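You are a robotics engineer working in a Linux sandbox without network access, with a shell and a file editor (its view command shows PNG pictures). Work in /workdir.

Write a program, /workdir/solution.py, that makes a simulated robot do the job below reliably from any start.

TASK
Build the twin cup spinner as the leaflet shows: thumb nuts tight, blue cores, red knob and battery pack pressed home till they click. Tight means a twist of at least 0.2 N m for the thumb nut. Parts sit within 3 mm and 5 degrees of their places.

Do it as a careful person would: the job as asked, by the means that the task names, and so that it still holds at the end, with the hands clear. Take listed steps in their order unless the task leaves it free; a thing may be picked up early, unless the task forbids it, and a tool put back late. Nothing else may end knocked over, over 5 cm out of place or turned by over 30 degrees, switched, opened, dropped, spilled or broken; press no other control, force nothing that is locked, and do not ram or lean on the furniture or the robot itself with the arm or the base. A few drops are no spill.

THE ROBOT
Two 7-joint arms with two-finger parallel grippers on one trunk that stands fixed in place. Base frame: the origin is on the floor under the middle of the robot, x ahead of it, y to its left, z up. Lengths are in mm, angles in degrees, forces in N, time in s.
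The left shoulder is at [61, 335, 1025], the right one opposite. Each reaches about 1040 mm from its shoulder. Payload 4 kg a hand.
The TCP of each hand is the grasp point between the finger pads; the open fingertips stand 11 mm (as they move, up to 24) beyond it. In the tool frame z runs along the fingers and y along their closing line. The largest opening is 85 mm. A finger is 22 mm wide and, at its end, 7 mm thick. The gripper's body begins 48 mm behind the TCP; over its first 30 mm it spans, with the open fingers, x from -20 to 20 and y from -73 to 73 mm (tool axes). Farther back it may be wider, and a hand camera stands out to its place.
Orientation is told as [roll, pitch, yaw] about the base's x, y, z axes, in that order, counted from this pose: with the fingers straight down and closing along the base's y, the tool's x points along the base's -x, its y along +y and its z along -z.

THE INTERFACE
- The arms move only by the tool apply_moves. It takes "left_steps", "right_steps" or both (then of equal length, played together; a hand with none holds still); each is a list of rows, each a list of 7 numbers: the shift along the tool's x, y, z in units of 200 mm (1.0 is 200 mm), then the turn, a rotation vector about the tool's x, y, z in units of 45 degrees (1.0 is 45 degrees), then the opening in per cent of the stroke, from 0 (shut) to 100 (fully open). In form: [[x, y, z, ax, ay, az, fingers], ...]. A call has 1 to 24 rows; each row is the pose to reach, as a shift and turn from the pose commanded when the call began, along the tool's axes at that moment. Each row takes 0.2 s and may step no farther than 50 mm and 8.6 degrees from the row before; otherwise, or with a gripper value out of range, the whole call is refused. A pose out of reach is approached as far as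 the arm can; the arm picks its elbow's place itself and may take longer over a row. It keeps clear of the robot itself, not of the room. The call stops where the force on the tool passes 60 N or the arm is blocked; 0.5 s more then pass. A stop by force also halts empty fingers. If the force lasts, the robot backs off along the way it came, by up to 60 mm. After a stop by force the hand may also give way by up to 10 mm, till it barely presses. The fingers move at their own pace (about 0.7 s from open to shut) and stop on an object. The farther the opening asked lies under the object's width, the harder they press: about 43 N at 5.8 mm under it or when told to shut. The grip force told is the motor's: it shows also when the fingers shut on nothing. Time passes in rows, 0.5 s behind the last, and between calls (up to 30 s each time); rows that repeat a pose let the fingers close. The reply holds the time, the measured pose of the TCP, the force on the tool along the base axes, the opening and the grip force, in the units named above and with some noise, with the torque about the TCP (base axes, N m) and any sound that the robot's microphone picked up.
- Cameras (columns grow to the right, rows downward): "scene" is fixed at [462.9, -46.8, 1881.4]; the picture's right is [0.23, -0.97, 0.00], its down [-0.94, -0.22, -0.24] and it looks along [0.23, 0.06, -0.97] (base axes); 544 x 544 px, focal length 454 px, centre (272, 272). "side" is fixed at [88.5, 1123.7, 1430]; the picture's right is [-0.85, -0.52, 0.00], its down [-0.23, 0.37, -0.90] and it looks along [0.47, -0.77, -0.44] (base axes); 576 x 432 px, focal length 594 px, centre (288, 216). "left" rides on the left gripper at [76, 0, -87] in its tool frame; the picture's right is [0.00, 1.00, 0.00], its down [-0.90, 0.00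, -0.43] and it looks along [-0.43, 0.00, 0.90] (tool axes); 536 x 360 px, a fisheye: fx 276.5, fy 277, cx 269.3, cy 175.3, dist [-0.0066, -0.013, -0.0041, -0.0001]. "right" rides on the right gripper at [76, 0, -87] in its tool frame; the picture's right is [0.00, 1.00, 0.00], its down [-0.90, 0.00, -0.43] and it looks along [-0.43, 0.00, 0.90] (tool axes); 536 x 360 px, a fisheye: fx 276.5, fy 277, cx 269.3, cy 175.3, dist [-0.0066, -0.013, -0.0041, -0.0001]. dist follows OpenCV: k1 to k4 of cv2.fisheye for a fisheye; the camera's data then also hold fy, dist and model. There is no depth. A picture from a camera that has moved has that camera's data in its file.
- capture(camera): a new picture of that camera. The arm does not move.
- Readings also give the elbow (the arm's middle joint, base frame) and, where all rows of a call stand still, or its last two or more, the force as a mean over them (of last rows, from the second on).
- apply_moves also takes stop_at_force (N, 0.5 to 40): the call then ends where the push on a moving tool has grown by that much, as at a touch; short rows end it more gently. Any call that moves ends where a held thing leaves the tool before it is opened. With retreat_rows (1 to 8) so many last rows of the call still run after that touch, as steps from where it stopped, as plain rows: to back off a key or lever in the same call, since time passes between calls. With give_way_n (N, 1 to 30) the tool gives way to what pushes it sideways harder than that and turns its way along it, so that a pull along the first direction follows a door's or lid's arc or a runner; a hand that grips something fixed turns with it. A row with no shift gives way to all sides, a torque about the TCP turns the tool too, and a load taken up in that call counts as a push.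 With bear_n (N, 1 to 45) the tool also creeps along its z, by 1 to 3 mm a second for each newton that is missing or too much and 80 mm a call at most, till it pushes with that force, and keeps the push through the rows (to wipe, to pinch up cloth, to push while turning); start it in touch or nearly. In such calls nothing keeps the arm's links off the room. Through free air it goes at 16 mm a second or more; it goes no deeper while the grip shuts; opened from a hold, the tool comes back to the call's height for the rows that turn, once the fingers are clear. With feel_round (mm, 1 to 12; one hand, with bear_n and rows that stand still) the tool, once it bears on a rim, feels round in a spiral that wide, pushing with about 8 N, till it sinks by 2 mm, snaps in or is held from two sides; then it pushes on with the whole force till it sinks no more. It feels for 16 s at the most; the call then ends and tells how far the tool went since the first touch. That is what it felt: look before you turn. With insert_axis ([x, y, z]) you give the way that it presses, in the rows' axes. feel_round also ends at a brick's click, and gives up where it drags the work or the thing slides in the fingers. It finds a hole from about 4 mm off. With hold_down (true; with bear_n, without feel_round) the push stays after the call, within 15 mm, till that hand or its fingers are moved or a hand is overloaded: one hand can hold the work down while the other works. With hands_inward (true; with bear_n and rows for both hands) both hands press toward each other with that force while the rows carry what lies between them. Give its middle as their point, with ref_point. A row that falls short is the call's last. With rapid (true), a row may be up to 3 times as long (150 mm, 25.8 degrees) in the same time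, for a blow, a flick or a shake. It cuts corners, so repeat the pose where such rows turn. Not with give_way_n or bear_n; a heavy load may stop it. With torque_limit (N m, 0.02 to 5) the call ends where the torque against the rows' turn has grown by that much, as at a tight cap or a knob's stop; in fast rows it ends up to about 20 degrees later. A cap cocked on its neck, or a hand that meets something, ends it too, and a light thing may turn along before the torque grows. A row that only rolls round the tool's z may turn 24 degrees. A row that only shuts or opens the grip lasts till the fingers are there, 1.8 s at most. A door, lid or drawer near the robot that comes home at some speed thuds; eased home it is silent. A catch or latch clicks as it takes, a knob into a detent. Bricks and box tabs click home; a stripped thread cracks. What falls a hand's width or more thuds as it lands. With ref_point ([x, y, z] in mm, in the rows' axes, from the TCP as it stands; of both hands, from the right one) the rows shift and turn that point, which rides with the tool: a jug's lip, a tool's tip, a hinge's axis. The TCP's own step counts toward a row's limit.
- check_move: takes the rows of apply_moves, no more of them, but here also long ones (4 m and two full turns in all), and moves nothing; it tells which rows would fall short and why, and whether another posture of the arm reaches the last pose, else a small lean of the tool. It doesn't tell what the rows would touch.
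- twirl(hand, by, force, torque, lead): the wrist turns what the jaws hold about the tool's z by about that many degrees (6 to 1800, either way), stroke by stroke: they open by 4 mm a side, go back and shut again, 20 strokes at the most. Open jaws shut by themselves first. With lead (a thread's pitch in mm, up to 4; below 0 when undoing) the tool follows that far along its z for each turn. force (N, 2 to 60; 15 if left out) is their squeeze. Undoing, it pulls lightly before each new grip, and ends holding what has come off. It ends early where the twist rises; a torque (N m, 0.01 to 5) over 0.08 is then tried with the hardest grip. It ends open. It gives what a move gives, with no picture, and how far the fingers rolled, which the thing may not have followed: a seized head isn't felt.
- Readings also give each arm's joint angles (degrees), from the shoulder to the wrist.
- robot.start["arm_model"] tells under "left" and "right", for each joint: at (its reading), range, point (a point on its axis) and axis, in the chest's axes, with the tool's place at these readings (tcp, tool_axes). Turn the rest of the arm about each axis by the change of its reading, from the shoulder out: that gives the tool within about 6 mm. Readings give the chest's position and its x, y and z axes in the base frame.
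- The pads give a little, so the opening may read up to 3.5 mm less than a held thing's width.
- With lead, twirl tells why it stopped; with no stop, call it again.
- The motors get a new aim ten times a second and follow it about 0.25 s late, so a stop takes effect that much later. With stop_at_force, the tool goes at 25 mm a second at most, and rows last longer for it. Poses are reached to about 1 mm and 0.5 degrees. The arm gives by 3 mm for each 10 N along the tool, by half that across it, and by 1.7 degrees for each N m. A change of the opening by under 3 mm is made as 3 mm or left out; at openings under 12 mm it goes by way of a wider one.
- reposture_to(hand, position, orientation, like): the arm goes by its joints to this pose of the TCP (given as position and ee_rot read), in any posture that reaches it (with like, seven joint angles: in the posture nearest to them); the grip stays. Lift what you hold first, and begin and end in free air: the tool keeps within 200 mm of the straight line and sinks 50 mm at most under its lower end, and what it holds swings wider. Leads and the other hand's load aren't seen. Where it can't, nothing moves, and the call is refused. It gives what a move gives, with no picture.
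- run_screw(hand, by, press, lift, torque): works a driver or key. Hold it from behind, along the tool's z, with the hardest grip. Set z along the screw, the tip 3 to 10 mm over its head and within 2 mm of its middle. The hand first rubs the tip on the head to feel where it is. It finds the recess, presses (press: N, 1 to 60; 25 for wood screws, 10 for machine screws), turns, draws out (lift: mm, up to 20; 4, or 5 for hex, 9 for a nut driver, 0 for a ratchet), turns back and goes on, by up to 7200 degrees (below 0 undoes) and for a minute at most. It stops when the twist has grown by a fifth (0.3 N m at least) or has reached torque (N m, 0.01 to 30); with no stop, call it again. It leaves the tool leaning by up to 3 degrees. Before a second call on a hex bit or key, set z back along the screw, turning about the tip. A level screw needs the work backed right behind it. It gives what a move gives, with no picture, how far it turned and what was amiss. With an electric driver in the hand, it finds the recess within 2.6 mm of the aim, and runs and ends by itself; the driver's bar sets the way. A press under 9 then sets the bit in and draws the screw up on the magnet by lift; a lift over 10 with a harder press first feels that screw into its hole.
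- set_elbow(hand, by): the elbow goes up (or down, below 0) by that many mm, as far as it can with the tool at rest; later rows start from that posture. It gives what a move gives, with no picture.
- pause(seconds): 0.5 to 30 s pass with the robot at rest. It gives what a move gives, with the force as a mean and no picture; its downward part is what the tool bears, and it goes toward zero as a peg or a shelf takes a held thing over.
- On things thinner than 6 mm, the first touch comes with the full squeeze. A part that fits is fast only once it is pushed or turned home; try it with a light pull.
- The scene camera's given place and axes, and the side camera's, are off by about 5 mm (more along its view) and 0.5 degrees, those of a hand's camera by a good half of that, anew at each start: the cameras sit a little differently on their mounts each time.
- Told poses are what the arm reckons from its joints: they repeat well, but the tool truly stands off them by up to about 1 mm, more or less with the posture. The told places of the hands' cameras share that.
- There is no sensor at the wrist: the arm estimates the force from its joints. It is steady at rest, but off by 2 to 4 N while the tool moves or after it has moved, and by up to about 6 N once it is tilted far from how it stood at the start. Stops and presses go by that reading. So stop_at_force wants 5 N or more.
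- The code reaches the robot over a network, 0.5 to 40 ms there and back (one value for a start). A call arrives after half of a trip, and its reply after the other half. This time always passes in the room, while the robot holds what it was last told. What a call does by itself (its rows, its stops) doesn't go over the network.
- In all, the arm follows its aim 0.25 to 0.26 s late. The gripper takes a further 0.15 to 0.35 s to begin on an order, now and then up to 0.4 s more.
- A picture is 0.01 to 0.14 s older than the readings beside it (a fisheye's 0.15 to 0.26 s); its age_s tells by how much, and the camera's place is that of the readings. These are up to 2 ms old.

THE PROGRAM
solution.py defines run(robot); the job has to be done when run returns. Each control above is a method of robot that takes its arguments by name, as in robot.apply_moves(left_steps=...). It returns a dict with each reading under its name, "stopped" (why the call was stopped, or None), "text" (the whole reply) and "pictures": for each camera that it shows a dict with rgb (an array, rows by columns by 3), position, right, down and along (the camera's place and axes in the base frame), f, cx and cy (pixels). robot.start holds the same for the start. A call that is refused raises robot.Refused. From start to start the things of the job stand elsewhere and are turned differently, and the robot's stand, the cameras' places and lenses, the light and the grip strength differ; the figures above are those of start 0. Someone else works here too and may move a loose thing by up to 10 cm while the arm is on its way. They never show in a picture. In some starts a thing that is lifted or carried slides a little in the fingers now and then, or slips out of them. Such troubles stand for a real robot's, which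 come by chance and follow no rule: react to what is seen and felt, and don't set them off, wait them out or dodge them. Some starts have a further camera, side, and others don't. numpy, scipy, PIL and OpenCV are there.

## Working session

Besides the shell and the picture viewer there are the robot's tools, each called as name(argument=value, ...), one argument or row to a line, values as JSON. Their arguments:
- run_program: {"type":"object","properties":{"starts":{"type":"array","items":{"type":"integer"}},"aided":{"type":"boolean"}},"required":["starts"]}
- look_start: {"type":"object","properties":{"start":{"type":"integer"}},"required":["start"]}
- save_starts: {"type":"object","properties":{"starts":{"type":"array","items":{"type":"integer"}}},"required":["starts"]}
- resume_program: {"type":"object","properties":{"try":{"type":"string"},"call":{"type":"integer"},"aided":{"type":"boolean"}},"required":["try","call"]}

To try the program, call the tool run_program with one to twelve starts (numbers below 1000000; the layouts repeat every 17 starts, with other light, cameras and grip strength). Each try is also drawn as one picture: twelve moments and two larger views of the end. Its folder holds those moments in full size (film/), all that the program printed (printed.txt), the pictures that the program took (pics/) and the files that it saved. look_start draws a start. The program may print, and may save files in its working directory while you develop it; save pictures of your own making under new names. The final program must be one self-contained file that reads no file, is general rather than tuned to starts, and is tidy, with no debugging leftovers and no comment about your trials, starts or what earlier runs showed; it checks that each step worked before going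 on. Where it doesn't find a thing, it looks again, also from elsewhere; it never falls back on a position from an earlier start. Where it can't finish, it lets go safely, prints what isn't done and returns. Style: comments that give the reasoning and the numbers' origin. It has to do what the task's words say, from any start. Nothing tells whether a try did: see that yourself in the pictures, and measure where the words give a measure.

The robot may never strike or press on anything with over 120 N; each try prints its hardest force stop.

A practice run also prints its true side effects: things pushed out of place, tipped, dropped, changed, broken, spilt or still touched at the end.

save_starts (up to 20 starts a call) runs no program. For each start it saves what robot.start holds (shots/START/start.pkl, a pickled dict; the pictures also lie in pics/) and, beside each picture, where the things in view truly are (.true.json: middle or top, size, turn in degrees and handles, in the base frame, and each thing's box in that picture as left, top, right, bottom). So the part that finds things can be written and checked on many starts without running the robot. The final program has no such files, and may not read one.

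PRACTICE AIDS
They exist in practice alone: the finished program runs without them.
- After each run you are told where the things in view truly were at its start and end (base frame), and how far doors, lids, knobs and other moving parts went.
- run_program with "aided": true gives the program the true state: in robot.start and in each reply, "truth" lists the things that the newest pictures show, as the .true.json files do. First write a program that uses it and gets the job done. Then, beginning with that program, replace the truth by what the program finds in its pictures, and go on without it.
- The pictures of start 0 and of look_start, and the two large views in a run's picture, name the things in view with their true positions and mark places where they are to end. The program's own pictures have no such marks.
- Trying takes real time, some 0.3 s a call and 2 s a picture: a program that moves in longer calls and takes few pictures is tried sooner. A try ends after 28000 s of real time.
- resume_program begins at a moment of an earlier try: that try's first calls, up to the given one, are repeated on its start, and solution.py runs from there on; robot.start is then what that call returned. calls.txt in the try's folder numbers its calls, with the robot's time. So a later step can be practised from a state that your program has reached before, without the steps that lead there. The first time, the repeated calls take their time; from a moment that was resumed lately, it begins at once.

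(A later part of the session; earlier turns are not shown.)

```bash
cd /workdir && wc -l src/*.py dev/*.py && cat build.py && cat dev/job.py dev/harness.py && cat lg.sh
```

```text
   228 src/a_geometry.py
   150 src/b_shapes.py
   261 src/c_vision.py
   427 src/d_finding.py
   135 src/e_arms.py
   132 src/f_grips.py
   241 src/g_bench.py
   100 src/h_base.py
    82 src/i_seats.py
   115 src/j_fetching.py
   196 src/k_fitting.py
     9 src/z_run.py
     8 dev/base.py
    83 dev/harness.py
    12 dev/job.py
    18 dev/nut.py
    21 dev/nut2.py
    11 dev/survey.py
     4 dev/tr.py
  2233 total
# python3 build.py            -> final solution.py
# python3 build.py dev/x.py   -> sources + dev harness + that script (defines run)
import glob,sys
src=''.join(open(f).read() for f in sorted(glob.glob('/workdir/src/[a-z]_*.py')))
if len(sys.argv)>1:
    src+='\n\n'+open('/workdir/dev/harness.py').read()+'\nARGS=%r\n'%sys.argv[2:]+open(sys.argv[1]).read()
compile(src,'solution.py','exec');open('/workdir/solution.py','w').write(src);print(len(src.splitlines()),'lines')
def run(robot):
    global JOB,SEATS
    b=JOB=Bench(Spy(robot));SEATS=leaflet()
    try:
        if ARGS[0]!='-': load_state(b,'/workdir/runs/'+ARGS[0])
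        else:
            b.take_posture();b.survey(ALL);save_state(b,'survey')
            bring_base(b);save_state(b,'base')
        for n,s in enumerate(SEATS[:int(ARGS[1])]):
            if s.done: continue
            log('--- seat',n,s.kind);complete(b,s);save_state(b,f'{n}')
    except Exception: log(traceback.format_exc());print(traceback.format_exc())
import pickle,time,os,traceback
np.set_printoptions(precision=2,suppress=True,linewidth=220)
LOG=[None]
def log(*a):
    if LOG[0] is None: LOG[0]=open('log.txt','w')
    print(*a,file=LOG[0],flush=True)
class Spy:
    def __init__(s,r): s.r=r;s.start=r.start;s.Refused=r.Refused;s.n=0;s.t=0;s.t0=time.time()
    def __getattr__(s,name):
        def call(**k):
            try: o=getattr(s.r,name)(**k)
            except s.Refused as e: log('REFUSED',name,e);raise
            s.n+=1;s.t=o.get('time',s.t)
            if name=='capture': return o
            hs=[h for h in ('left','right') if h+'_steps' in k or k.get('hand')==h]
            opt={a:b for a,b in k.items() if not a.endswith('_steps')}
            for h in hs:
                if h+'_position' in o: log(f'  #{s.n} t{s.t:.0f} {name if name!="apply_moves" else len(k[h+"_steps"])} {h[0]}',opt or '',*o[h+'_position'],'|',*o[h+'_ee_rot'],'F',*o[h+'_wrist_force'],'w',o[h+'_gripper_width'],(o['stopped'] or '').replace("the commanded pose now lies on the row's line, as far along as the tool got",'').replace('the force on the tool changed by as much as was asked','FORCE'))
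            extra=[l for l in o['text'].split('\n') if l and l.split(':')[0] not in o or l.startswith('sound')]
            extra+=[f'{a}: {b}' for a,b in o.items() if a not in s.start and a not in ('pictures',)]
            extra=[e for e in extra if 'joints allow' not in e and 'mean force' not in e and e!=o.get('stopped')]
            if extra: log('     >>',extra)
            return o
        return call
NV=[0]
_look=Arm.look
def look(s):
    pic=s.robot.capture(camera=s.name)['pictures'][s.name];NV[0]+=1
    v=View(pic,s.mount,s.hand(),s.cast);v.n=NV[0]
    J=globals().get('JOB')
    pickle.dump((pic,s.frame[:3,3],s.frame[:3,:3],s.width,dict(arm=s.name,mount=s.mount,cast=s.cast,known=[(b.kind,b.frame) for b in J.known] if J else [])),open('v%03d.pkl'%NV[0],'wb'))
    log('  view',NV[0],s.name)
    return v
Arm.look=look
_look2=Arm.look
def look2(s):
    v=_look2(s);v.path=os.path.abspath('v%03d.pkl'%NV[0]);return v
Arm.look=look2
def pf(f): return '%s y%.1f t%.1f'%(f[:3,3],bearing(f[:3,0]),angle_between(f[:3,2],Z))
def save_state(b,tag):
    def body(x): return (x.kind,x.frame,[k for k,c in CRADLES.items() if c is x.shape] or (x.low,x.high),[(v.path,v.frame,v.cast) for v in x.views])
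    st=dict(n=b.robot.n,clutter=b.clutter,seats=[b.work.index(s.part) if s.part in b.work else None for s in globals().get('SEATS',[])],scenery=[body(x) for x in b.scenery],work=[body(x) for x in b.work],loose=[body(x) for x in b.loose],arms=[(a.mount,a.cast,a.opening) for a in b.arms])
    pickle.dump(st,open(f'state_{tag}.pkl','wb'));log(f'=== STATE {tag} call {b.robot.n} t {b.robot.t:.0f} real {time.time()-b.robot.t0:.0f}')
def load_state(b,path):
    st=pickle.load(open(path,'rb'));cache={}
    def view(p,f,c):
        if p not in cache:
            pic,pp,R,w,_=pickle.load(open(p,'rb'));v=View(pic,hand=Body('hand',hand_shape(round(w)),pose(pp,R)),cast=c);v.frame=f;v.path=p;cache[p]=v
        return cache[p]
    def body(k,f,sh,vs):
        x=Body(k,SHAPES[k] if k in SHAPES else CRADLES[sh[0]] if k=='cradle' else blocks(sh),f);x.views=[view(*v) for v in vs];return x
    b.scenery,b.work,b.loose=([body(*x) for x in st[k]] for k in ('scenery','work','loose'));b.calibrated=True
    for a,(m,c,o) in zip(b.arms,st['arms']): a.mount,a.cast,a.opening=m,c,o
    b.robot.n=st['n'];b.clutter=st.get('clutter',b.clutter)
    for s,i in zip(globals().get('SEATS',[]),st.get('seats',[])): s.part=None if i is None else b.work[i];s.done=i is not None
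def wrap(cls,name,before=None,after=None):
    f=getattr(cls,name) if cls else globals()[name]
    def g(*a,**k):
        pre=before(*a,**k) if before else None;t=time.process_time()
        try: r=f(*a,**k)
        except Trouble as e: log('TROUBLE in',name,e);raise
        if after: after(pre,r,time.process_time()-t,*a,**k)
        return r
    if cls: setattr(cls,name,g)
    else: globals()[name]=g
def dif(a,b): d=inverse(a)@b;return '%s %s'%(d[:3,3],turn_vector(d))
def sup(bs,v,b):
    h=np.concatenate([edge_hits(x,[v],b.known) for x in bs]);return '%.2f/%d'%(h.sum()/(len(h)+8),len(h))
wrap(Bench,'review',lambda b,p,v:p.frame,lambda pre,r,t,b,p,v:log('review',p.kind,pf(p.frame),'moved',dif(pre,p.frame),sup([p],v[-1],b),'%.1fs'%t))
wrap(Bench,'sight_work',lambda b,v,*a:b.base,lambda pre,r,t,b,v,*a:log('work',pf(b.base),'moved',dif(pre,b.base),sup(b.work,v,b),'%.1fs'%t))
wrap(Bench,'sight_load',lambda b,a,v:a.load_pose,lambda pre,r,t,b,a,v:log('load',a.load.kind,'moved (tool axes)',a.load_pose[:3,3]-pre[:3,3],turn_vector(a.load_pose@inverse(pre)),sup([a.load],v,b),'%.1fs'%t))
wrap(Bench,'survey',None,lambda pre,r,t,b,*a,**k:log('survey %.0fs base'%t,pf(b.base),*['\n   %s %s'%(p.kind,pf(p.frame)) for p in b.loose]))
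def show_plan(pre,p,t,part,*a,**k):
    if p is None: log('plan',part.kind,'NONE %.1fs'%t);return
    f=lambda g:'lean %.0f roll %.0f far %.0f'%(length(lean_and_roll(g)[0]),lean_and_roll(g)[1],p.arm.posture(g)[0])
    log('plan',part.kind,p.arm.name,'cost %.1f w %.1f open %.0f/%.0f'%(p.cost,p.width,p.take_opening,p.release_opening),'at',carry(p.grip,Z*tip_reach(p.width)),'|',f(part.frame@p.grip),'|',f(p.goal@p.grip),'%.1fs'%t)
wrap(None,'plan_carry',None,show_plan)
wrap(None,'base_path',None,lambda pre,r,t,b,g:log('base path',len(r),'lift',max(f[2,3] for f in r)-756.3,'to',pf(r[-1]),'%.1fs'%t))
wrap(None,'plan_base_grips',None,lambda pre,r,t,b,path:log('base grips',r and [(a.name,g[:3,3],[(round(length(lean_and_roll(e@g)[0])),round(lean_and_roll(e@g)[1]),round(float(a.posture(e@g)[0]))) for e in (path[0],path[-1])]) for a,(g,w) in r.items()],'%.1fs'%t))
ALL=[k for k,l in LOOKS.items() for _ in range(l.count)]

wrap(None,'measure',None,lambda pre,r,t,b,s,p,v:log('measure',s.kind,'left %.2f'%r,dif(s.in_line(b,p,r),p.frame),sup([p],v[-1],b)))
wrap(None,'sight',None,lambda pre,r,t,b,a,s:log('sight',s.kind,'left %.2f'%r,dif(s.in_line(b,a.load,r),a.load.frame),*(['host',dif(s.host.in_line(b,s.host.part),s.host.part.frame)] if s.host else [])))
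# compact log: lg.sh run [from-pattern]
f=$(ls -d /workdir/runs/$1*|head -1)/log.txt
grep -v -E '^  view|^review|^work|^load' $f | grep -v -E '^  #[0-9]+ t[0-9]+ [0-9]+ [lr]  .* w [0-9.]+ $' | sed -n "/${2:-.}/,\$p" | grep -v "^plan" | cut -c1-${3:-260}
```

```bash
cd /workdir && cat src/a_geometry.py src/b_shapes.py
```

```text
import functools
import itertools

import cv2
import numpy as np
from numpy.linalg import inv as inverse
from scipy.spatial import cKDTree
from scipy.spatial.transform import Rotation

X, Y, Z = np.eye(3)


class Trouble(Exception):
    """A step did not go as it should."""


# ---------------------------------------------------------------- geometry
# Millimetres and degrees throughout; a pose is a 4 x 4 matrix.

def turn(vector):
    return Rotation.from_rotvec(np.asarray(vector, float), degrees=True).as_matrix()


def turn_vector(matrix):
    return Rotation.from_matrix(matrix[:3, :3]).as_rotvec(degrees=True)


def pose(place=(0, 0, 0), axes=None, yaw=0.0):
    out = np.eye(4)
    out[:3, :3] = turn(Z * yaw) if axes is None else axes
    out[:3, 3] = place
    return out


def carry(frame, points):
    return np.asarray(points, float) @ frame[:3, :3].T + frame[:3, 3]


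def shifted(frame, by):
    return pose(frame[:3, 3] + by, frame[:3, :3])


def unit(vectors):
    vectors = np.asarray(vectors, float)
    return vectors / np.maximum(np.linalg.norm(vectors, axis=-1, keepdims=True), 1e-9)


def length(vector):
    return float(np.linalg.norm(vector))


def bearing(vector):
    return float(np.degrees(np.arctan2(vector[1], vector[0])))


def angle_between(a, b):
    return float(np.degrees(np.arccos(np.clip(unit(a) @ unit(b), -1, 1))))


def wrapped(angle):
    return (angle + 180.0) % 360.0 - 180.0


def spread(low, high, step):
    return np.linspace(low, high, int(np.ceil((high - low) / step - 1e-6)) + 1)


class Shape:
    """A rigid thing in its own axes: boxes and rods that fill it, and the edges that a picture shows.

    An edge sample is a point, its tangent, a radius and an outward direction. With a radius the
    sample lies on the axis of a round surface, whose outline depends on the viewpoint.
    """

    def __init__(self, step=3.0):
        self.step = step
        self.boxes, self.rods = [], []
        self.edges = np.zeros((0, 10))
        self.tint = None  # a mix of a picture's channels; if set, only the border of that colour is fitted

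    def _add(self, points, tangents, radius=0.0, outward=(0, 0, 0)):
        rows = np.zeros((len(points), 10))
        rows[:, :3], rows[:, 3:6], rows[:, 6], rows[:, 7:] = points, tangents, radius, outward
        self.edges = np.vstack([self.edges, rows])

    def line(self, start, end, radius=0.0, outward=(0, 0, 0)):
        start, end = np.array(start, float), np.array(end, float)
        count = max(1, int(length(end - start) / self.step + 0.37))
        share = (np.arange(count)[:, None] + 0.5) / count
        self._add(start + (end - start) * share, unit(end - start), radius, outward)

    def ring(self, axis, centre, radius):
        count = max(12, int(2 * np.pi * radius / self.step))
        angle = np.arange(count)[:, None] * 2 * np.pi / count
        a, b = np.eye(3)[(axis + 1) % 3], np.eye(3)[(axis + 2) % 3]
        self._add(np.add(centre, radius * (np.cos(angle) * a + np.sin(angle) * b)),
                  np.cos(angle) * b - np.sin(angle) * a)

    def prism(self, corners, depth):
        """The edges of a flat outline drawn out along the vector depth."""
        corners = np.array(corners, float)
        for a, b in zip(corners, np.roll(corners, 1, axis=0)):
            self.line(a, b)
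            self.line(a + depth, b + depth)
            self.line(a, a + depth)

    def box(self, low, high, edges=True, rounding=0.0):
        low, high = np.minimum(low, high), np.maximum(low, high)
        centre, half = (low + high) / 2, (high - low) / 2
        self.boxes.append((centre, half, rounding))
        for axis, a, b in itertools.product(range(3), (-1, 1), (-1, 1)) if edges else ():
            corner = np.roll([0, a, b], axis)
            middle = centre + corner * (half - rounding)
            along = np.eye(3)[axis] * (half[axis] - rounding)
            self.line(middle - along, middle + along, rounding, unit(corner))

    def rod(self, axis, start, span, radius, edges=True, rims=(0, 1)):
        start = np.array(start, float)
        along = np.eye(3)[axis] * span
        self.rods.append((axis, start + along / 2, radius, abs(span) / 2))
        if edges:
            self.line(start, start + along, radius)
            for end in rims:
                self.ring(axis, start + along * end, radius)

    def fence(self, centre, inner, wall, height, edges=True):
        """Four walls that stand on centre round an opening with the half sides inner."""
        centre = np.array(centre, float)
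        outer = np.add(inner, wall)
        for side in (-1, 1):
            self.box(centre + [side * inner[0], -outer[1], 0], centre + [side * outer[0], outer[1], height], False)
            self.box(centre + [-outer[0], side * inner[1], 0], centre + [outer[0], side * outer[1], height], False)
        for a, b in (inner, outer) if edges else ():
            self.prism(centre + [[a, b, 0], [-a, b, 0], [-a, -b, 0], [a, -b, 0]], Z * height)

    def corners(self):
        """The outermost points of all the solids."""
        signs = np.array(list(itertools.product((-1, 1), repeat=3)))
        out = [c + h * signs for c, h, _ in self.boxes]
        angle = np.arange(16) * np.pi / 8
        for axis, c, r, h in self.rods:
            rim = [np.stack([np.full(16, end), r * np.cos(angle), r * np.sin(angle)], 1) for end in (-h, h)]
            out.append(c + np.roll(np.vstack(rim), axis, axis=1))
        return np.vstack(out)

    def skin(self):
        """Points all over the surface, closer together on small solids."""
        points = []
        for c, h, _ in self.boxes:
            step = np.clip(np.sort(h)[1] / 2, 4, 14)
            grid = np.stack(np.meshgrid(*[spread(-e, e, step) for e in h]), -1).reshape(-1, 3)
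            points.append(c + grid[(np.abs(grid) > h - 1e-6).any(axis=1)])
        for axis, c, r, h in self.rods:
            step = np.clip(r / 2, 4, 14)
            along, angle = np.meshgrid(spread(-h, h, step), spread(0, 2 * np.pi, min(step / r, 0.8)))
            grid = np.stack([along, r * np.cos(angle), r * np.sin(angle)], -1).reshape(-1, 3)
            points.append(c + np.roll(np.vstack([grid, [[h, 0, 0], [-h, 0, 0]]]), axis, axis=1))
        return np.vstack(points)

    def distance(self, points):
        """Signed distance of each point from the shape."""
        best = np.full(len(points), np.inf)
        beyond = [np.abs(points - c) - h for c, h, _ in self.boxes]
        for axis, c, r, h in self.rods:
            q = np.roll(points - c, -axis, axis=1)
            beyond.append(np.stack([np.abs(q[:, 0]) - h, np.hypot(q[:, 1], q[:, 2]) - r], 1))
        for q in beyond:
            outside = np.maximum(q, 0)
            best = np.minimum(best, np.sqrt((outside * outside).sum(1)) + np.minimum(q.max(1), 0))
        return best

    def hides(self, eye, points, grow):
        """Which points the shape, grown by that much, covers from the eye (one for all, or one for each)."""
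        ray = np.ascontiguousarray((points - eye).T, np.float32)
        ray[np.abs(ray) < 1e-6] = 1e-6
        eye = np.ascontiguousarray(np.atleast_2d(eye).T, np.float32)
        hidden = np.zeros(len(points), bool)
        for c, h, rounding in self.boxes:
            middle = (np.float32(c[:, None]) - eye) / ray
            half = np.float32(np.maximum(h + grow - 0.3 * rounding, 0.1)[:, None]) / np.abs(ray)
            hidden |= np.maximum((middle - half).max(0), 0) < np.minimum((middle + half).min(0), 1)
        for axis, c, r, h in self.rods:
            o, i, j = np.float32(c[:, None]) - eye, (axis + 1) % 3, (axis + 2) % 3
            level, depth = o[axis] / ray[axis], float(h + grow) / np.abs(ray[axis])
            square = ray[i] ** 2 + ray[j] ** 2
            middle = (ray[i] * o[i] + ray[j] * o[j]) / square
            miss = (ray[i] * o[j] - ray[j] * o[i]) ** 2 / square
            half = np.sqrt(np.maximum(float(r + grow) ** 2 - miss, 0) / square)
            hidden |= (np.maximum(np.maximum(level - depth, middle - half), 0)
                       < np.minimum(np.minimum(level + depth, middle + half), 1))
        return hidden


class Body:
    """A shape at a pose in the robot's base frame."""

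    def __init__(self, kind, shape, frame):
        self.kind, self.shape, self.frame = kind, shape, np.array(frame, float)
        self.views = []  # the pictures in which it was found
        self.low, self.high = shape.corners.min(0), shape.corners.max(0)
        self.middle, self.radius = (self.low + self.high) / 2, length(self.high - self.low) / 2

    @property
    def place(self):
        return self.frame[:3, 3]

    @property
    def centre(self):
        return carry(self.frame, self.middle)

    @property
    def corners(self):
        return carry(self.frame, self.shape.corners)

    @property
    def skin(self):
        return carry(self.frame, self.shape.skin)

    def at(self, frame):
        return Body(self.kind, self.shape, frame)

    def gap(self, points, most=30.0):
        """The least distance to the points, told exactly up to most."""
        local = carry(inverse(self.frame), points)
        local = local[((local > self.low - most) & (local < self.high + most)).all(1)]
        return min(most, self.shape.distance(local).min()) if len(local) else most


# ---------------------------------------------------------------- the parts
# Sizes are as measured in hand-camera pictures. Every part has the axes that the base has once the part is
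# fitted: x runs from the pans to the motor, z up, and the base's origin is the middle of the plate's top.

TABLE_TOP, TRAY_THICKNESS, PLATE_THICKNESS = 740.0, 8.0, 16.3
BLOCK_X, STUD_Y, STUD_TOP = (-35.0, 45.0), 76.0, 84.3
ARBOR_X, ARBOR_Y, ARBOR_Z = -22.8, 45.0, 51.9
PAN_X, MOTOR_X, BATTERY_XY, GUARD_X = -103.9, 116.0, (126.0, -66.9), 75.4
BLOCK_TOP, BAR_TOP, MOTOR_TOP, SOCKET_TOP = 60.3, 68.2, 73.8, 11.0


def mirrored(half, x):
    """A profile in the plane at x, made of one half (y, z) and its mirror image."""
    return [(x, y, z) for y, z in half] + [(x, -y, z) for y, z in half[::-1]]


def make_shapes():
    s = {kind: Shape(step) for kind, step in dict(
        plate=6, base=4, pan=2, block=4, arbor=3, bar=4, nut=1.7, gear=2.2, core=2.5, battery=2, motor=2.2,
        knob=1.7, guard=4, tray=8).items()}
    s["plate"].box([-158.9, -98.9, -PLATE_THICKNESS], [158.9, 98.9, 0], False)
    corners = np.array([[1, 1, 0], [-1, 1, 0], [-1, -1, 0], [1, -1, 0]]) * [158.9, 98.9, 0]
    for a, b in zip(corners, np.roll(corners, 1, axis=0)):
        s["plate"].line(a, b)
    s["base"].fence([MOTOR_X, 0, 0], (21.65, 21.65), 3.85, SOCKET_TOP)
    s["base"].fence([*BATTERY_XY, 0], (16.6, 24.6), 3.0, SOCKET_TOP)
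    # A pan's thin rim shows two edges a millimetre apart, so it is fitted by the border of its magenta.
    s["pan"].tint = np.array([0, 1.5, -1])
    for half in ([49.6, 21, 0], [43.8, 26.8, 0], [47.5, 24.7, 0]):
        s["pan"].box(np.negative(half), half + 3 * Z, False)
    for z, x, radius in ((0, 43, 6.6), (17.9, 42.2, 7.7)):
        angles = np.radians([quarter + step for quarter in range(0, 360, 90) for step in (0, 30, 60, 90)])
        rim = np.repeat([[x, 20.2, z], [-x, 20.2, z], [-x, -20.2, z], [x, -20.2, z]], 4, 0)
        rim[:, :2] += radius * np.stack([np.cos(angles), np.sin(angles)], 1)
        for a, b in zip(rim, np.roll(rim, 1, axis=0)):
            s["pan"].line(a, b)
    s["block"].box([-6.9, -87.8, 0], [6.9, 87.8, 43.8], False)
    s["block"].box([-6.9, -36.35, 0], [6.9, 36.35, BLOCK_TOP], False)
    s["block"].prism(mirrored([(87.8, 0), (87.8, BLOCK_TOP), (53.65, BLOCK_TOP), (53.65, 43.8), (36.35, 43.8),
                               (36.35, BLOCK_TOP)], -6.9), X * 13.8)
    s["bar"].box([-6.95, -87.85, 0], [6.95, 87.85, 7.7])
    s["guard"].box([-12.9, -95.8, 86.2], [12.9, 95.8, 89.4], False)
    s["guard"].box([-6.7, -19.6, 89.4], [6.7, 19.6, 105])
    s["guard"].prism(mirrored([(80, 86.2), (80, 0), (95.8, 0), (95.8, 89.4)], -12.9), X * 25.8)
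    for side in (-1, 1):
        for x in BLOCK_X:
            s["base"].rod(2, [x, side * STUD_Y, 0], STUD_TOP - 1.7, 2.85, rims=(1,))
        s["base"].rod(2, [GUARD_X, side * 88, 0], 16, 2.85, rims=(1,))
        s["base"].fence([PAN_X, side * ARBOR_Y, 0], (50.45, 28.55), 3.5, 2.8)
        s["pan"].box([-44.5, side * 26, 3], [44.5, side * 27.9, 18], False)
        s["pan"].box([side * 48, -22.5, 3], [side * 49.9, 22.5, 18], False)
        for end in (-1, 1):
            s["pan"].rod(2, [end * 45.8, side * 23.8, 3], 15, 2.5, False)
        s["block"].box([-6.9, side * 53.65, 0], [6.9, side * 87.8, BLOCK_TOP], False)
        s["block"].ring(2, [0, side * STUD_Y, BLOCK_TOP], 3.5)
        s["bar"].ring(2, [0, side * STUD_Y, 7.7], 3.4)
        s["guard"].box([-12.9, side * 80, 0], [12.9, side * 95.8, 89.4], False)
    s["arbor"].rod(0, [-110.2, 0, 0], 220.4, 7.9, rims=(1,))
    s["arbor"].rod(0, [-112.8, 0, 0], 3, 6.2, False)
    s["arbor"].ring(0, [-112.8, 0, 0], 6.2)
    for x, thickness in ((-1.4, 3.8), (57, 3.8), (83, 2)):
        s["arbor"].rod(0, [x - thickness / 2, 0, 0], thickness, 11.75)
    s["nut"].rod(2, [0, 0, 0], 4, 6.5, rims=(0,))
    s["nut"].rod(2, [0, 0, 4], 9.9, 12.8)
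    s["gear"].rod(0, [0, 0, 0], 9.9, 31.4)
    s["gear"].rod(0, [9.9, 0, 0], 14.1, 12.95)
    for end in (0, 1):
        s["nut"].ring(2, [0, 0, 13.9 * end], 3.0)
        s["gear"].ring(0, [24 * end, 0, 0], 8.05)
    s["core"].rod(0, [-54.3, 0, 0], 52.2, 27.95)
    for x, radius in ((0, 26), (-59.9, 23.4)):
        s["core"].rod(0, [x, 0, 0], 6 if x else -3, radius, False)
        s["core"].ring(0, [x, 0, 0], radius)
    s["core"].ring(0, [0, 0, 0], 9.7)
    s["battery"].box([-15.9, -23.8, 0], [15.9, 23.8, 39.6], rounding=1.5)
    for x in (-15.9, 15.9):
        s["battery"].line([x, -20, 30.8], [x, 20, 30.8])
    s["motor"].box([-20.8, -20.8, 0], [20.8, 20.8, MOTOR_TOP], rounding=2.6)
    s["motor"].rod(2, [0, 0, MOTOR_TOP], 11.4, 2.85, rims=(1,))
    s["motor"].rod(0, [-43.4, 0, ARBOR_Z], 22.6, 2.85, rims=())
    s["motor"].rod(0, [-53.2, 0, ARBOR_Z], 9.8, 16.4)
    s["knob"].rod(2, [0, 0, 0], 8, 12.7, rims=(0,))
    s["knob"].rod(2, [0, 0, 8], 7.3, 11.9, rims=(1,))
    s["tray"].box([-165, -130, -TRAY_THICKNESS], [165, 130, 0])
    return s


def blocks(*corners):
    """A shape of plain boxes, each given by two opposite corners."""
    shape = Shape()
    for low, high in corners:
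        shape.box(low, high, False)
    return shape


SHAPES = make_shapes()
# The trays' cradles, in the axes of the part that each holds.
CRADLES = {
    "core": blocks(([-18, -31, -43.4], [-10, 31, -16]), ([-50, -31, -43.4], [-42, 31, -16])),
    "gear": blocks(([-4, -34, -47.6], [14, 34, -16])),
    "arbor": blocks(([26, -13, -23.3], [34, 13, -1]), ([-89, -13, -23.3], [-81, 13, -1])),
    "bar": blocks(([-19, -54, -10], [19, -46, 0]), ([-19, 46, -10], [19, 54, 0])),
}
ROUND = {"arbor": 0, "gear": 0, "core": 0, "nut": 2, "knob": 2, "stud": 2}  # the axis that each is round about
TWOFOLD = ("pan", "block", "bar", "battery", "guard", "tray")  # the same after half a turn about z
WIDEST = 85.1


def tip_reach(opening):
    """How far the fingertips stand beyond the TCP: they swing on 57.5 mm links, and stand at 11 mm when open."""
    return np.sqrt(57.5 ** 2 - (opening / 2 - 5.7) ** 2) - 33.0


@functools.lru_cache(maxsize=None)
def hand_shape(opening, whole=False):
    """The gripper in the tool's axes at an opening in whole mm; whole adds the cameras and the wrist."""
    s, tip, half, shut = Shape(), tip_reach(opening), opening / 2 + 0.15, 1 - opening / WIDEST
    knuckle = [62.1 - 6.6 * shut ** 2, -87.6 + 23.8 * shut]  # where the outer link meets its crank
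    for side in (-1, 1):
        s.box([-11, side * half, tip - 38], [11, side * (half + 6.8), tip - (0 if whole else 3)], False)
        if not whole:
            s.box([-8.5, side * half, tip - 4], [8.5, side * (half + 6.8), tip], False)
        s.box([-8, side * (half + 6), tip - 38], [8, side * (half + 14), tip - 11], False)
        s.box([-19.5, side * (half + 1), tip - 62], [19.5, side * (half + 15), tip - 41], False)
        s.box([-14, side * half, tip - 62], [14, side * (half + 32), tip - 43], False)
        s.box([-19.5, side * min(half, 8), -80], [19.5, side * (half + 12), tip - 55], False)
        for y, z in np.linspace([half + 25.7, tip - 51], knuckle, 4)[1:]:
            s.box([-14, side * 20, z - 8], [14, side * (y + 7), z + 10], False)
    s.box([-30, -38, -150], [30, 38, -62], False)
    if whole:
        s.box([30, -17, -128], [102, 17, -78], False)
        s.box([30, -48, -165], [82, 48, -130], False)
        s.box([-57, -24, -114], [-30, 24, -68], False)
        s.rod(2, [0, 0, -355], 270, 47, False)
    return s


def pad_edges(opening):
    """The edges of the finger pads that the hand's own camera sees."""
    s, tip, half = Shape(0.8), tip_reach(opening), opening / 2 + 0.15
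    s.box([0, 0, -61], [1, 1, -60], False)
    for side in (-1, 1):
        s.line([-11, side * half, tip - 6], [-11, side * half, tip - 33])
        s.line([-6, side * half, tip], [6, side * half, tip])
        s.line([8.4, side * (half + 1.5), tip], [8.4, side * (half + 6), tip])
        s.line([11, side * (half + 6.5), tip - 4], [11, side * (half + 6.5), tip - 10])
        s.line([11, side * (half + 1.5), tip - 37.5], [11, side * (half + 6), tip - 37.5])
    return s
```

```bash
cd /workdir && cat src/c_vision.py
```

```text
# ---------------------------------------------------------------- pictures and edge fitting

# Colour classes by the logarithms of red over green and blue over green, and by brightness. Each camera's cast is
# taken out first, so that the table top reads TABLE_TINT. The limits run midway between the parts' measured hues.
TABLE_TINT = np.array([0.09, -0.16])
COLOURS = {
    "blue": lambda r, b, light: (r < -0.15) & (b > 0.22),
    "teal": lambda r, b, light: (r < -0.22) & (b < 0.12),
    "purple": lambda r, b, light: (b > 0.24) & (r > -0.12) & (b > r + 0.02),
    "pink": lambda r, b, light: (r > 0.16) & (b > 0.3 * r - 0.1) & (b < 0.8 * r) & (b > 0),
    "red": lambda r, b, light: (r > 0.42) & (b < 0.08 * r) & (b > -0.55 * r),
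    "orange": lambda r, b, light: (r > 0.42) & (b < -0.7 * r) & (b > -1.9 * r) & (light > 70),
    "gold": lambda r, b, light: (r > -0.07) & (b < -0.22 - 1.65 * r) & (light > 30) | (light > 215) & (b < -4 * r - 0.1),
    "black": lambda r, b, light: (light < 88) & (np.abs(r) < 0.17) & (np.abs(b) < 0.17),
    "white": lambda r, b, light: (light > 105) & (np.abs(r) < 0.12) & (np.abs(b - r * 0.3) < 0.105) | (light > 246),
    "grey": lambda r, b, light: (np.abs(r) < 0.12) & (np.abs(b - r * 0.3) < 0.105),
    "wood": lambda r, b, light: (r > 0.17) & (r < 0.45) & (b < -0.22) & (b > -0.22 - 1.65 * r),
    "table": lambda r, b, light: (light > 70) & (np.abs(r - 0.08) < 0.08) & (np.abs(b + 0.17) < 0.07),
}


class View:
    """One picture, its camera's pose and lens, and the hand that blocks part of it."""

    def __init__(self, picture, mount=np.eye(4), hand=None, cast=(0.0, 0.0)):
        axes = Rotation.from_matrix(np.array([picture["right"], picture["down"], picture["along"]]).T)
        self.told = pose(picture["position"], axes.as_matrix())
        self.frame = self.told @ mount
        self.hand, self.cast = hand, cast
        self.focal = np.array([picture["f"], picture.get("fy", picture["f"])])
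        self.middle = np.array([picture["cx"], picture["cy"]]) - 0.5
        self.bend = picture["dist"] if picture.get("model") == "fisheye" else None
        self.rgb = cv2.GaussianBlur(np.asarray(picture["rgb"], np.float32), (0, 0), 0.5)
        self.size = np.array(self.rgb.shape[1::-1])
        red, green, blue = np.moveaxis(self.rgb, 2, 0)
        # Shadows change brightness and hardly hue, so hue counts for more in an edge's strength.
        self.channels = np.stack([(red + green + blue) / 3, red - green, (red + green) / 2 - blue], -1)

    @property
    def place(self):
        return self.frame[:3, 3]

    def hues(self):
        smooth = cv2.GaussianBlur(self.rgb, (0, 0), 0.7) + 6
        return np.log(smooth[..., ::2] / smooth[..., 1:2])

    def coloured(self, *names):
        red, blue = np.moveaxis(self.hues() - self.cast, 2, 0)
        return np.any([COLOURS[name](red, blue, self.channels[..., 0]) for name in names], axis=0)

    def table_hues(self):
        """The hues at an even grid over the table. Its top lies midway between the white plate and the wood."""
        grid = np.stack(np.meshgrid(spread(520, 940, 8), spread(-540, 540, 8), [TABLE_TOP]), -1).reshape(-1, 3)
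        pixels = self.project(grid)
        column, row = np.rint(pixels[self.inside(pixels) & (unit(grid - self.place)[:, 2] < -0.5)]).astype(int).T
        hues = self.hues()[row, column][self.channels[row, column, 0] > 90]
        return hues[np.abs(hues - np.median(hues, axis=0)).max(1) < 0.3] if len(hues) else hues

    def _bent(self, angle):
        return 1 + sum(k * angle ** (2 * n + 2) for n, k in enumerate(self.bend))

    def project(self, points):
        local = (np.asarray(points, float) - self.place) @ self.frame[:3, :3]
        if self.bend is None:
            scale = 1 / np.maximum(local[..., 2], 1.0)
        else:
            radius = np.maximum(np.hypot(local[..., 0], local[..., 1]), 1e-9)
            angle = np.minimum(np.arctan2(radius, local[..., 2]), 1.5)
            scale = angle * self._bent(angle) / radius
        return self.middle + self.focal * local[..., :2] * scale[..., None]

    def rays(self, pixels):
        flat = (np.asarray(pixels, float) - self.middle) / self.focal
        if self.bend is not None:
            angle = radius = np.maximum(np.linalg.norm(flat, axis=-1, keepdims=True), 1e-9)
            for _ in range(6):
                angle = radius / self._bent(angle)
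            flat = flat * np.tan(np.minimum(angle, 1.5)) / radius
        return unit(np.concatenate([flat, np.ones_like(flat[..., :1])], -1)) @ self.frame[:3, :3].T

    def on_level(self, pixels, height):
        rays = self.rays(pixels)
        return self.place + rays * (height - self.place[2]) / np.minimum(rays[..., 2:], -0.05)

    def inside(self, pixels, border=5):
        good = ((pixels > border) & (pixels < self.size - border)).all(-1)
        if self.bend is not None:
            # The fisheye's picture ends in a black ring, about 1.03 focal lengths from its middle.
            good &= np.linalg.norm((pixels - self.middle) / self.focal, axis=-1) < 1.0
        return good

    def read(self, image, pixels):
        pixels = np.asarray(pixels, np.float32)
        return cv2.remap(image, pixels[..., 0], pixels[..., 1], cv2.INTER_LINEAR, borderMode=cv2.BORDER_REPLICATE)

    def slope(self, points, normals):
        """Pixels along each normal for each mm that its point moves."""
        here = self.project(points)
        return np.stack([((self.project(points + 0.05 * e) - here) * normals).sum(1) / 0.05 for e in (X, Y, Z)], 1)

    def covered(self, points, bodies, grow=0.3):
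        hidden = np.zeros(len(points), bool)
        rays = unit(points - self.place)
        for body in bodies:
            toward = body.centre - self.place
            near = np.linalg.norm(np.cross(rays, toward), axis=1) < body.radius + 2
            if near.any():
                back = inverse(body.frame)
                hidden[near] |= body.shape.hides(carry(back, self.place), carry(back, points[near]), grow)
        return hidden


class Outline:
    """The edge samples of a body that a view shows, with the strength of the picture's edges across each."""

    PITCH = 0.5

    def __init__(self, view, body, others, reach):
        self.view, self.body = view, body
        eye = carry(inverse(body.frame), view.place)
        edges = body.shape.edges
        sharp, curved = edges[edges[:, 6] == 0], edges[edges[:, 6] > 0]
        points, tangents = [sharp[:, :3]], [sharp[:, 3:6]]
        toward = eye - curved[:, :3]
        toward -= curved[:, 3:6] * (toward * curved[:, 3:6]).sum(1, keepdims=True)
        lean = np.minimum(curved[:, 6:7] / np.maximum(np.linalg.norm(toward, axis=1, keepdims=True), 1e-6), 1)
        for side in (-1, 1):
            out = side * unit(np.cross(curved[:, 3:6], toward)) * np.sqrt(1 - lean ** 2) + unit(toward) * lean
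            keep = (lean[:, 0] < 0.5) & (~curved[:, 7:].any(1) | ((out * curved[:, 7:]).sum(1) > 0.69))
            points.append((curved[:, :3] + out * curved[:, 6:7])[keep])
            tangents.append(curved[keep, 3:6])
        points, tangents = np.vstack(points), np.vstack(tangents)
        keep = ~body.shape.hides(eye, points, -0.25)
        world = carry(body.frame, points)
        pixels = view.project(world)
        along = view.project(carry(body.frame, points + tangents * 0.2)) - pixels
        keep &= view.inside(pixels) & (np.abs((unit(points - eye) * tangents).sum(1)) < 0.97)
        blockers = [b for b in others if b is not body]
        keep[keep] = ~view.covered(world[keep] + unit(view.place - world[keep]) * 2.5, blockers)
        if view.hand is not None and body.kind != "fingers":
            keep[keep] = ~view.covered(world[keep], [view.hand], 1.0)
        keep[keep] = ~self._crowded(body.shape, eye, points[keep], tangents[keep], view.focal[0])
        self.points, self.pixels, along = points[keep], pixels[keep], unit(along[keep])
        self.normals = along[:, ::-1] * [1, -1]
        self.offsets = np.arange(-reach - 1, reach + 1.01, self.PITCH)
        self.strength = np.zeros((len(self.points), len(self.offsets)))
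        if len(self.points):
            steps = np.arange(-reach - 1.5, reach + 1.51, self.PITCH)[None, :, None] * self.normals[:, None]
            profile = sum(view.read(view.channels, self.pixels[:, None] + steps + k * along[:, None])
                          for k in (-1, 0, 1)) / 3
            light = 25 + profile[..., 0].mean(1, keepdims=True)
            if body.shape.tint is not None:
                profile = profile @ body.shape.tint[:, None]
            self.strength = np.linalg.norm(profile[:, 2:] - profile[:, :-2], axis=2) / light

    @staticmethod
    def _crowded(shape, eye, points, tangents, focal):
        """Creases within 4 pixels of the body's border: the border's stronger edge would be taken for them."""
        rays = unit(points - eye)
        across = unit(np.cross(tangents, rays)) * np.linalg.norm(points - eye, axis=1, keepdims=True) / focal
        tests = np.vstack([points + 25 * rays + k * across for k in (-0.5, 0.5, -4, 4)])
        within = shape.hides(eye, tests, 0.0).reshape(4, -1)
        return within[:2].all(0) & (~within[2:].all(0) | (shape.tint is not None))

    def world(self):
        return carry(self.body.frame, self.points)

    def rate(self, frame):
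        """Pixels across each edge for a shift (mm) and turn (degrees) of the body in that frame's axes."""
        world = self.world()
        slope = self.view.slope(world, self.normals)
        spin = np.cross(world - frame[:3, 3], slope) * np.pi / 180
        return np.hstack([slope @ frame[:3, :3], spin @ frame[:3, :3]])

    def match(self, reach):
        """Picks each sample's nearest strong edge: its offset in pixels and a weight from 0 to 1."""
        s = self.strength
        peak = np.zeros_like(s, bool)
        peak[:, 1:-1] = (s[:, 1:-1] >= s[:, :-2]) & (s[:, 1:-1] > s[:, 2:])
        worth = peak * s / (s + 0.15) * np.exp(-0.5 * (self.offsets / (0.8 * reach)) ** 2)
        rows, best = np.arange(len(s)), np.clip(worth.argmax(1), 1, s.shape[1] - 2)
        before, top, after = s[rows, best - 1], s[rows, best], s[rows, best + 1]
        fine = np.clip(0.5 * (before - after) / np.minimum(before - 2 * top + after, -1e-9), -1, 1)
        return self.offsets[best] + fine * self.PITCH, peak[rows, best] * top ** 2 / (top ** 2 + 0.04 ** 2)

    def hits(self):
        """For each sample, from 0 to 1, how well it lies on an edge of the picture."""
        offset, weight = self.match(1.5)
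        return weight * np.exp(-0.5 * offset ** 2)


def twisted(frame, about, twist):
    """The frame after a shift and turn that are given in the axes of the frame about."""
    return about @ pose(twist[:3], turn(twist[3:])) @ inverse(about) @ frame


class Freedom:
    """Lets bodies or views move together: each in the axes of a frame, by about sigma (3 x mm, 3 x degrees)."""

    def __init__(self, sigma, things, frames):
        self.sigma = np.maximum(np.array(sigma, float), 1e-4)
        self.members = list(zip(things, [np.array(frame) for frame in frames]))
        self.total = np.zeros(6)
        self.doubt = self.sigma

    def apply(self, twist):
        self.total = self.total + twist
        for thing, frame in self.members:
            thing.frame = twisted(thing.frame, frame, twist)

    def rate(self, outline):
        out = np.zeros((len(outline.points), 6))
        for thing, frame in self.members:
            if thing is outline.body or thing is outline.view:
                out += outline.rate(frame) * (1 if thing is outline.body else -1)
        return out


def search(pairs, freedom, spans, others):
    """Tries a grid of twists, spans wide to each side, and applies the one that meets most edges."""
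    outlines = [o for o in (Outline(view, body, others, 22) for view, body in pairs) if len(o.points)]
    if not outlines:
        return
    rate = np.vstack([freedom.rate(o) for o in outlines])
    strength = np.vstack([o.strength for o in outlines])
    strength = cv2.GaussianBlur(np.float32(strength / (strength + 0.12)), (7, 1), 1.2)
    strength[:, [0, -1]] = np.median(strength)
    # The grid's steps move the outline by about 1.3 pixels each.
    speed = np.sqrt((rate ** 2).mean(0))
    steps = [np.linspace(-s, s, 2 * min(int(s * v / 0.9) + (s > 0), 14) + 1) for s, v in zip(spans, speed)]
    grid = np.stack(np.meshgrid(*steps), -1).reshape(-1, 6)
    stride = 1 + len(grid) * len(rate) // 2000000
    rate, strength = rate[::stride], strength[::stride]
    cell = np.clip(np.rint(grid @ rate.T / Outline.PITCH).astype(int) + strength.shape[1] // 2, 0,
                   strength.shape[1] - 1)
    score = strength[np.arange(len(rate)), cell].mean(1)
    score -= 0.004 * ((grid / np.maximum(spans, 1e-6)) ** 2).sum(1)
    freedom.apply(grid[score.argmax()])


def fit(pairs, freedoms, others, reaches=(3, 2, 1.5)):
    """Moves the freedoms till the bodies' edges lie on those of the pictures (robust Gauss-Newton)."""
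    prior = np.concatenate([f.sigma for f in freedoms]) ** -2.0
    for reach in reaches:
        outlines = [o for o in (Outline(view, body, others, reach) for view, body in pairs) if len(o.points)]
        if not outlines:
            return
        rate = np.vstack([np.hstack([f.rate(o) for f in freedoms]) for o in outlines])
        offset, weight = np.hstack([o.match(reach) for o in outlines])
        total, step = np.concatenate([f.total for f in freedoms]), np.zeros(len(prior))
        for scale in (0.6, 0.45, 0.3, 0.3, 0.3):
            # Neighbouring samples err together, so each counts as if it were good to a pixel only.
            share = weight / (1 + ((offset - rate @ step) / (scale * reach)) ** 2) ** 2
            normal = rate.T @ (rate * share[:, None]) + np.diag(prior)
            step = np.linalg.solve(normal, rate.T @ (share * offset) - prior * total)
        doubts = np.sqrt(np.diag(np.linalg.inv(normal)))
        for n, freedom in enumerate(freedoms):
            freedom.apply(step[6 * n:6 * n + 6])
            freedom.doubt = doubts[6 * n:6 * n + 6]
```

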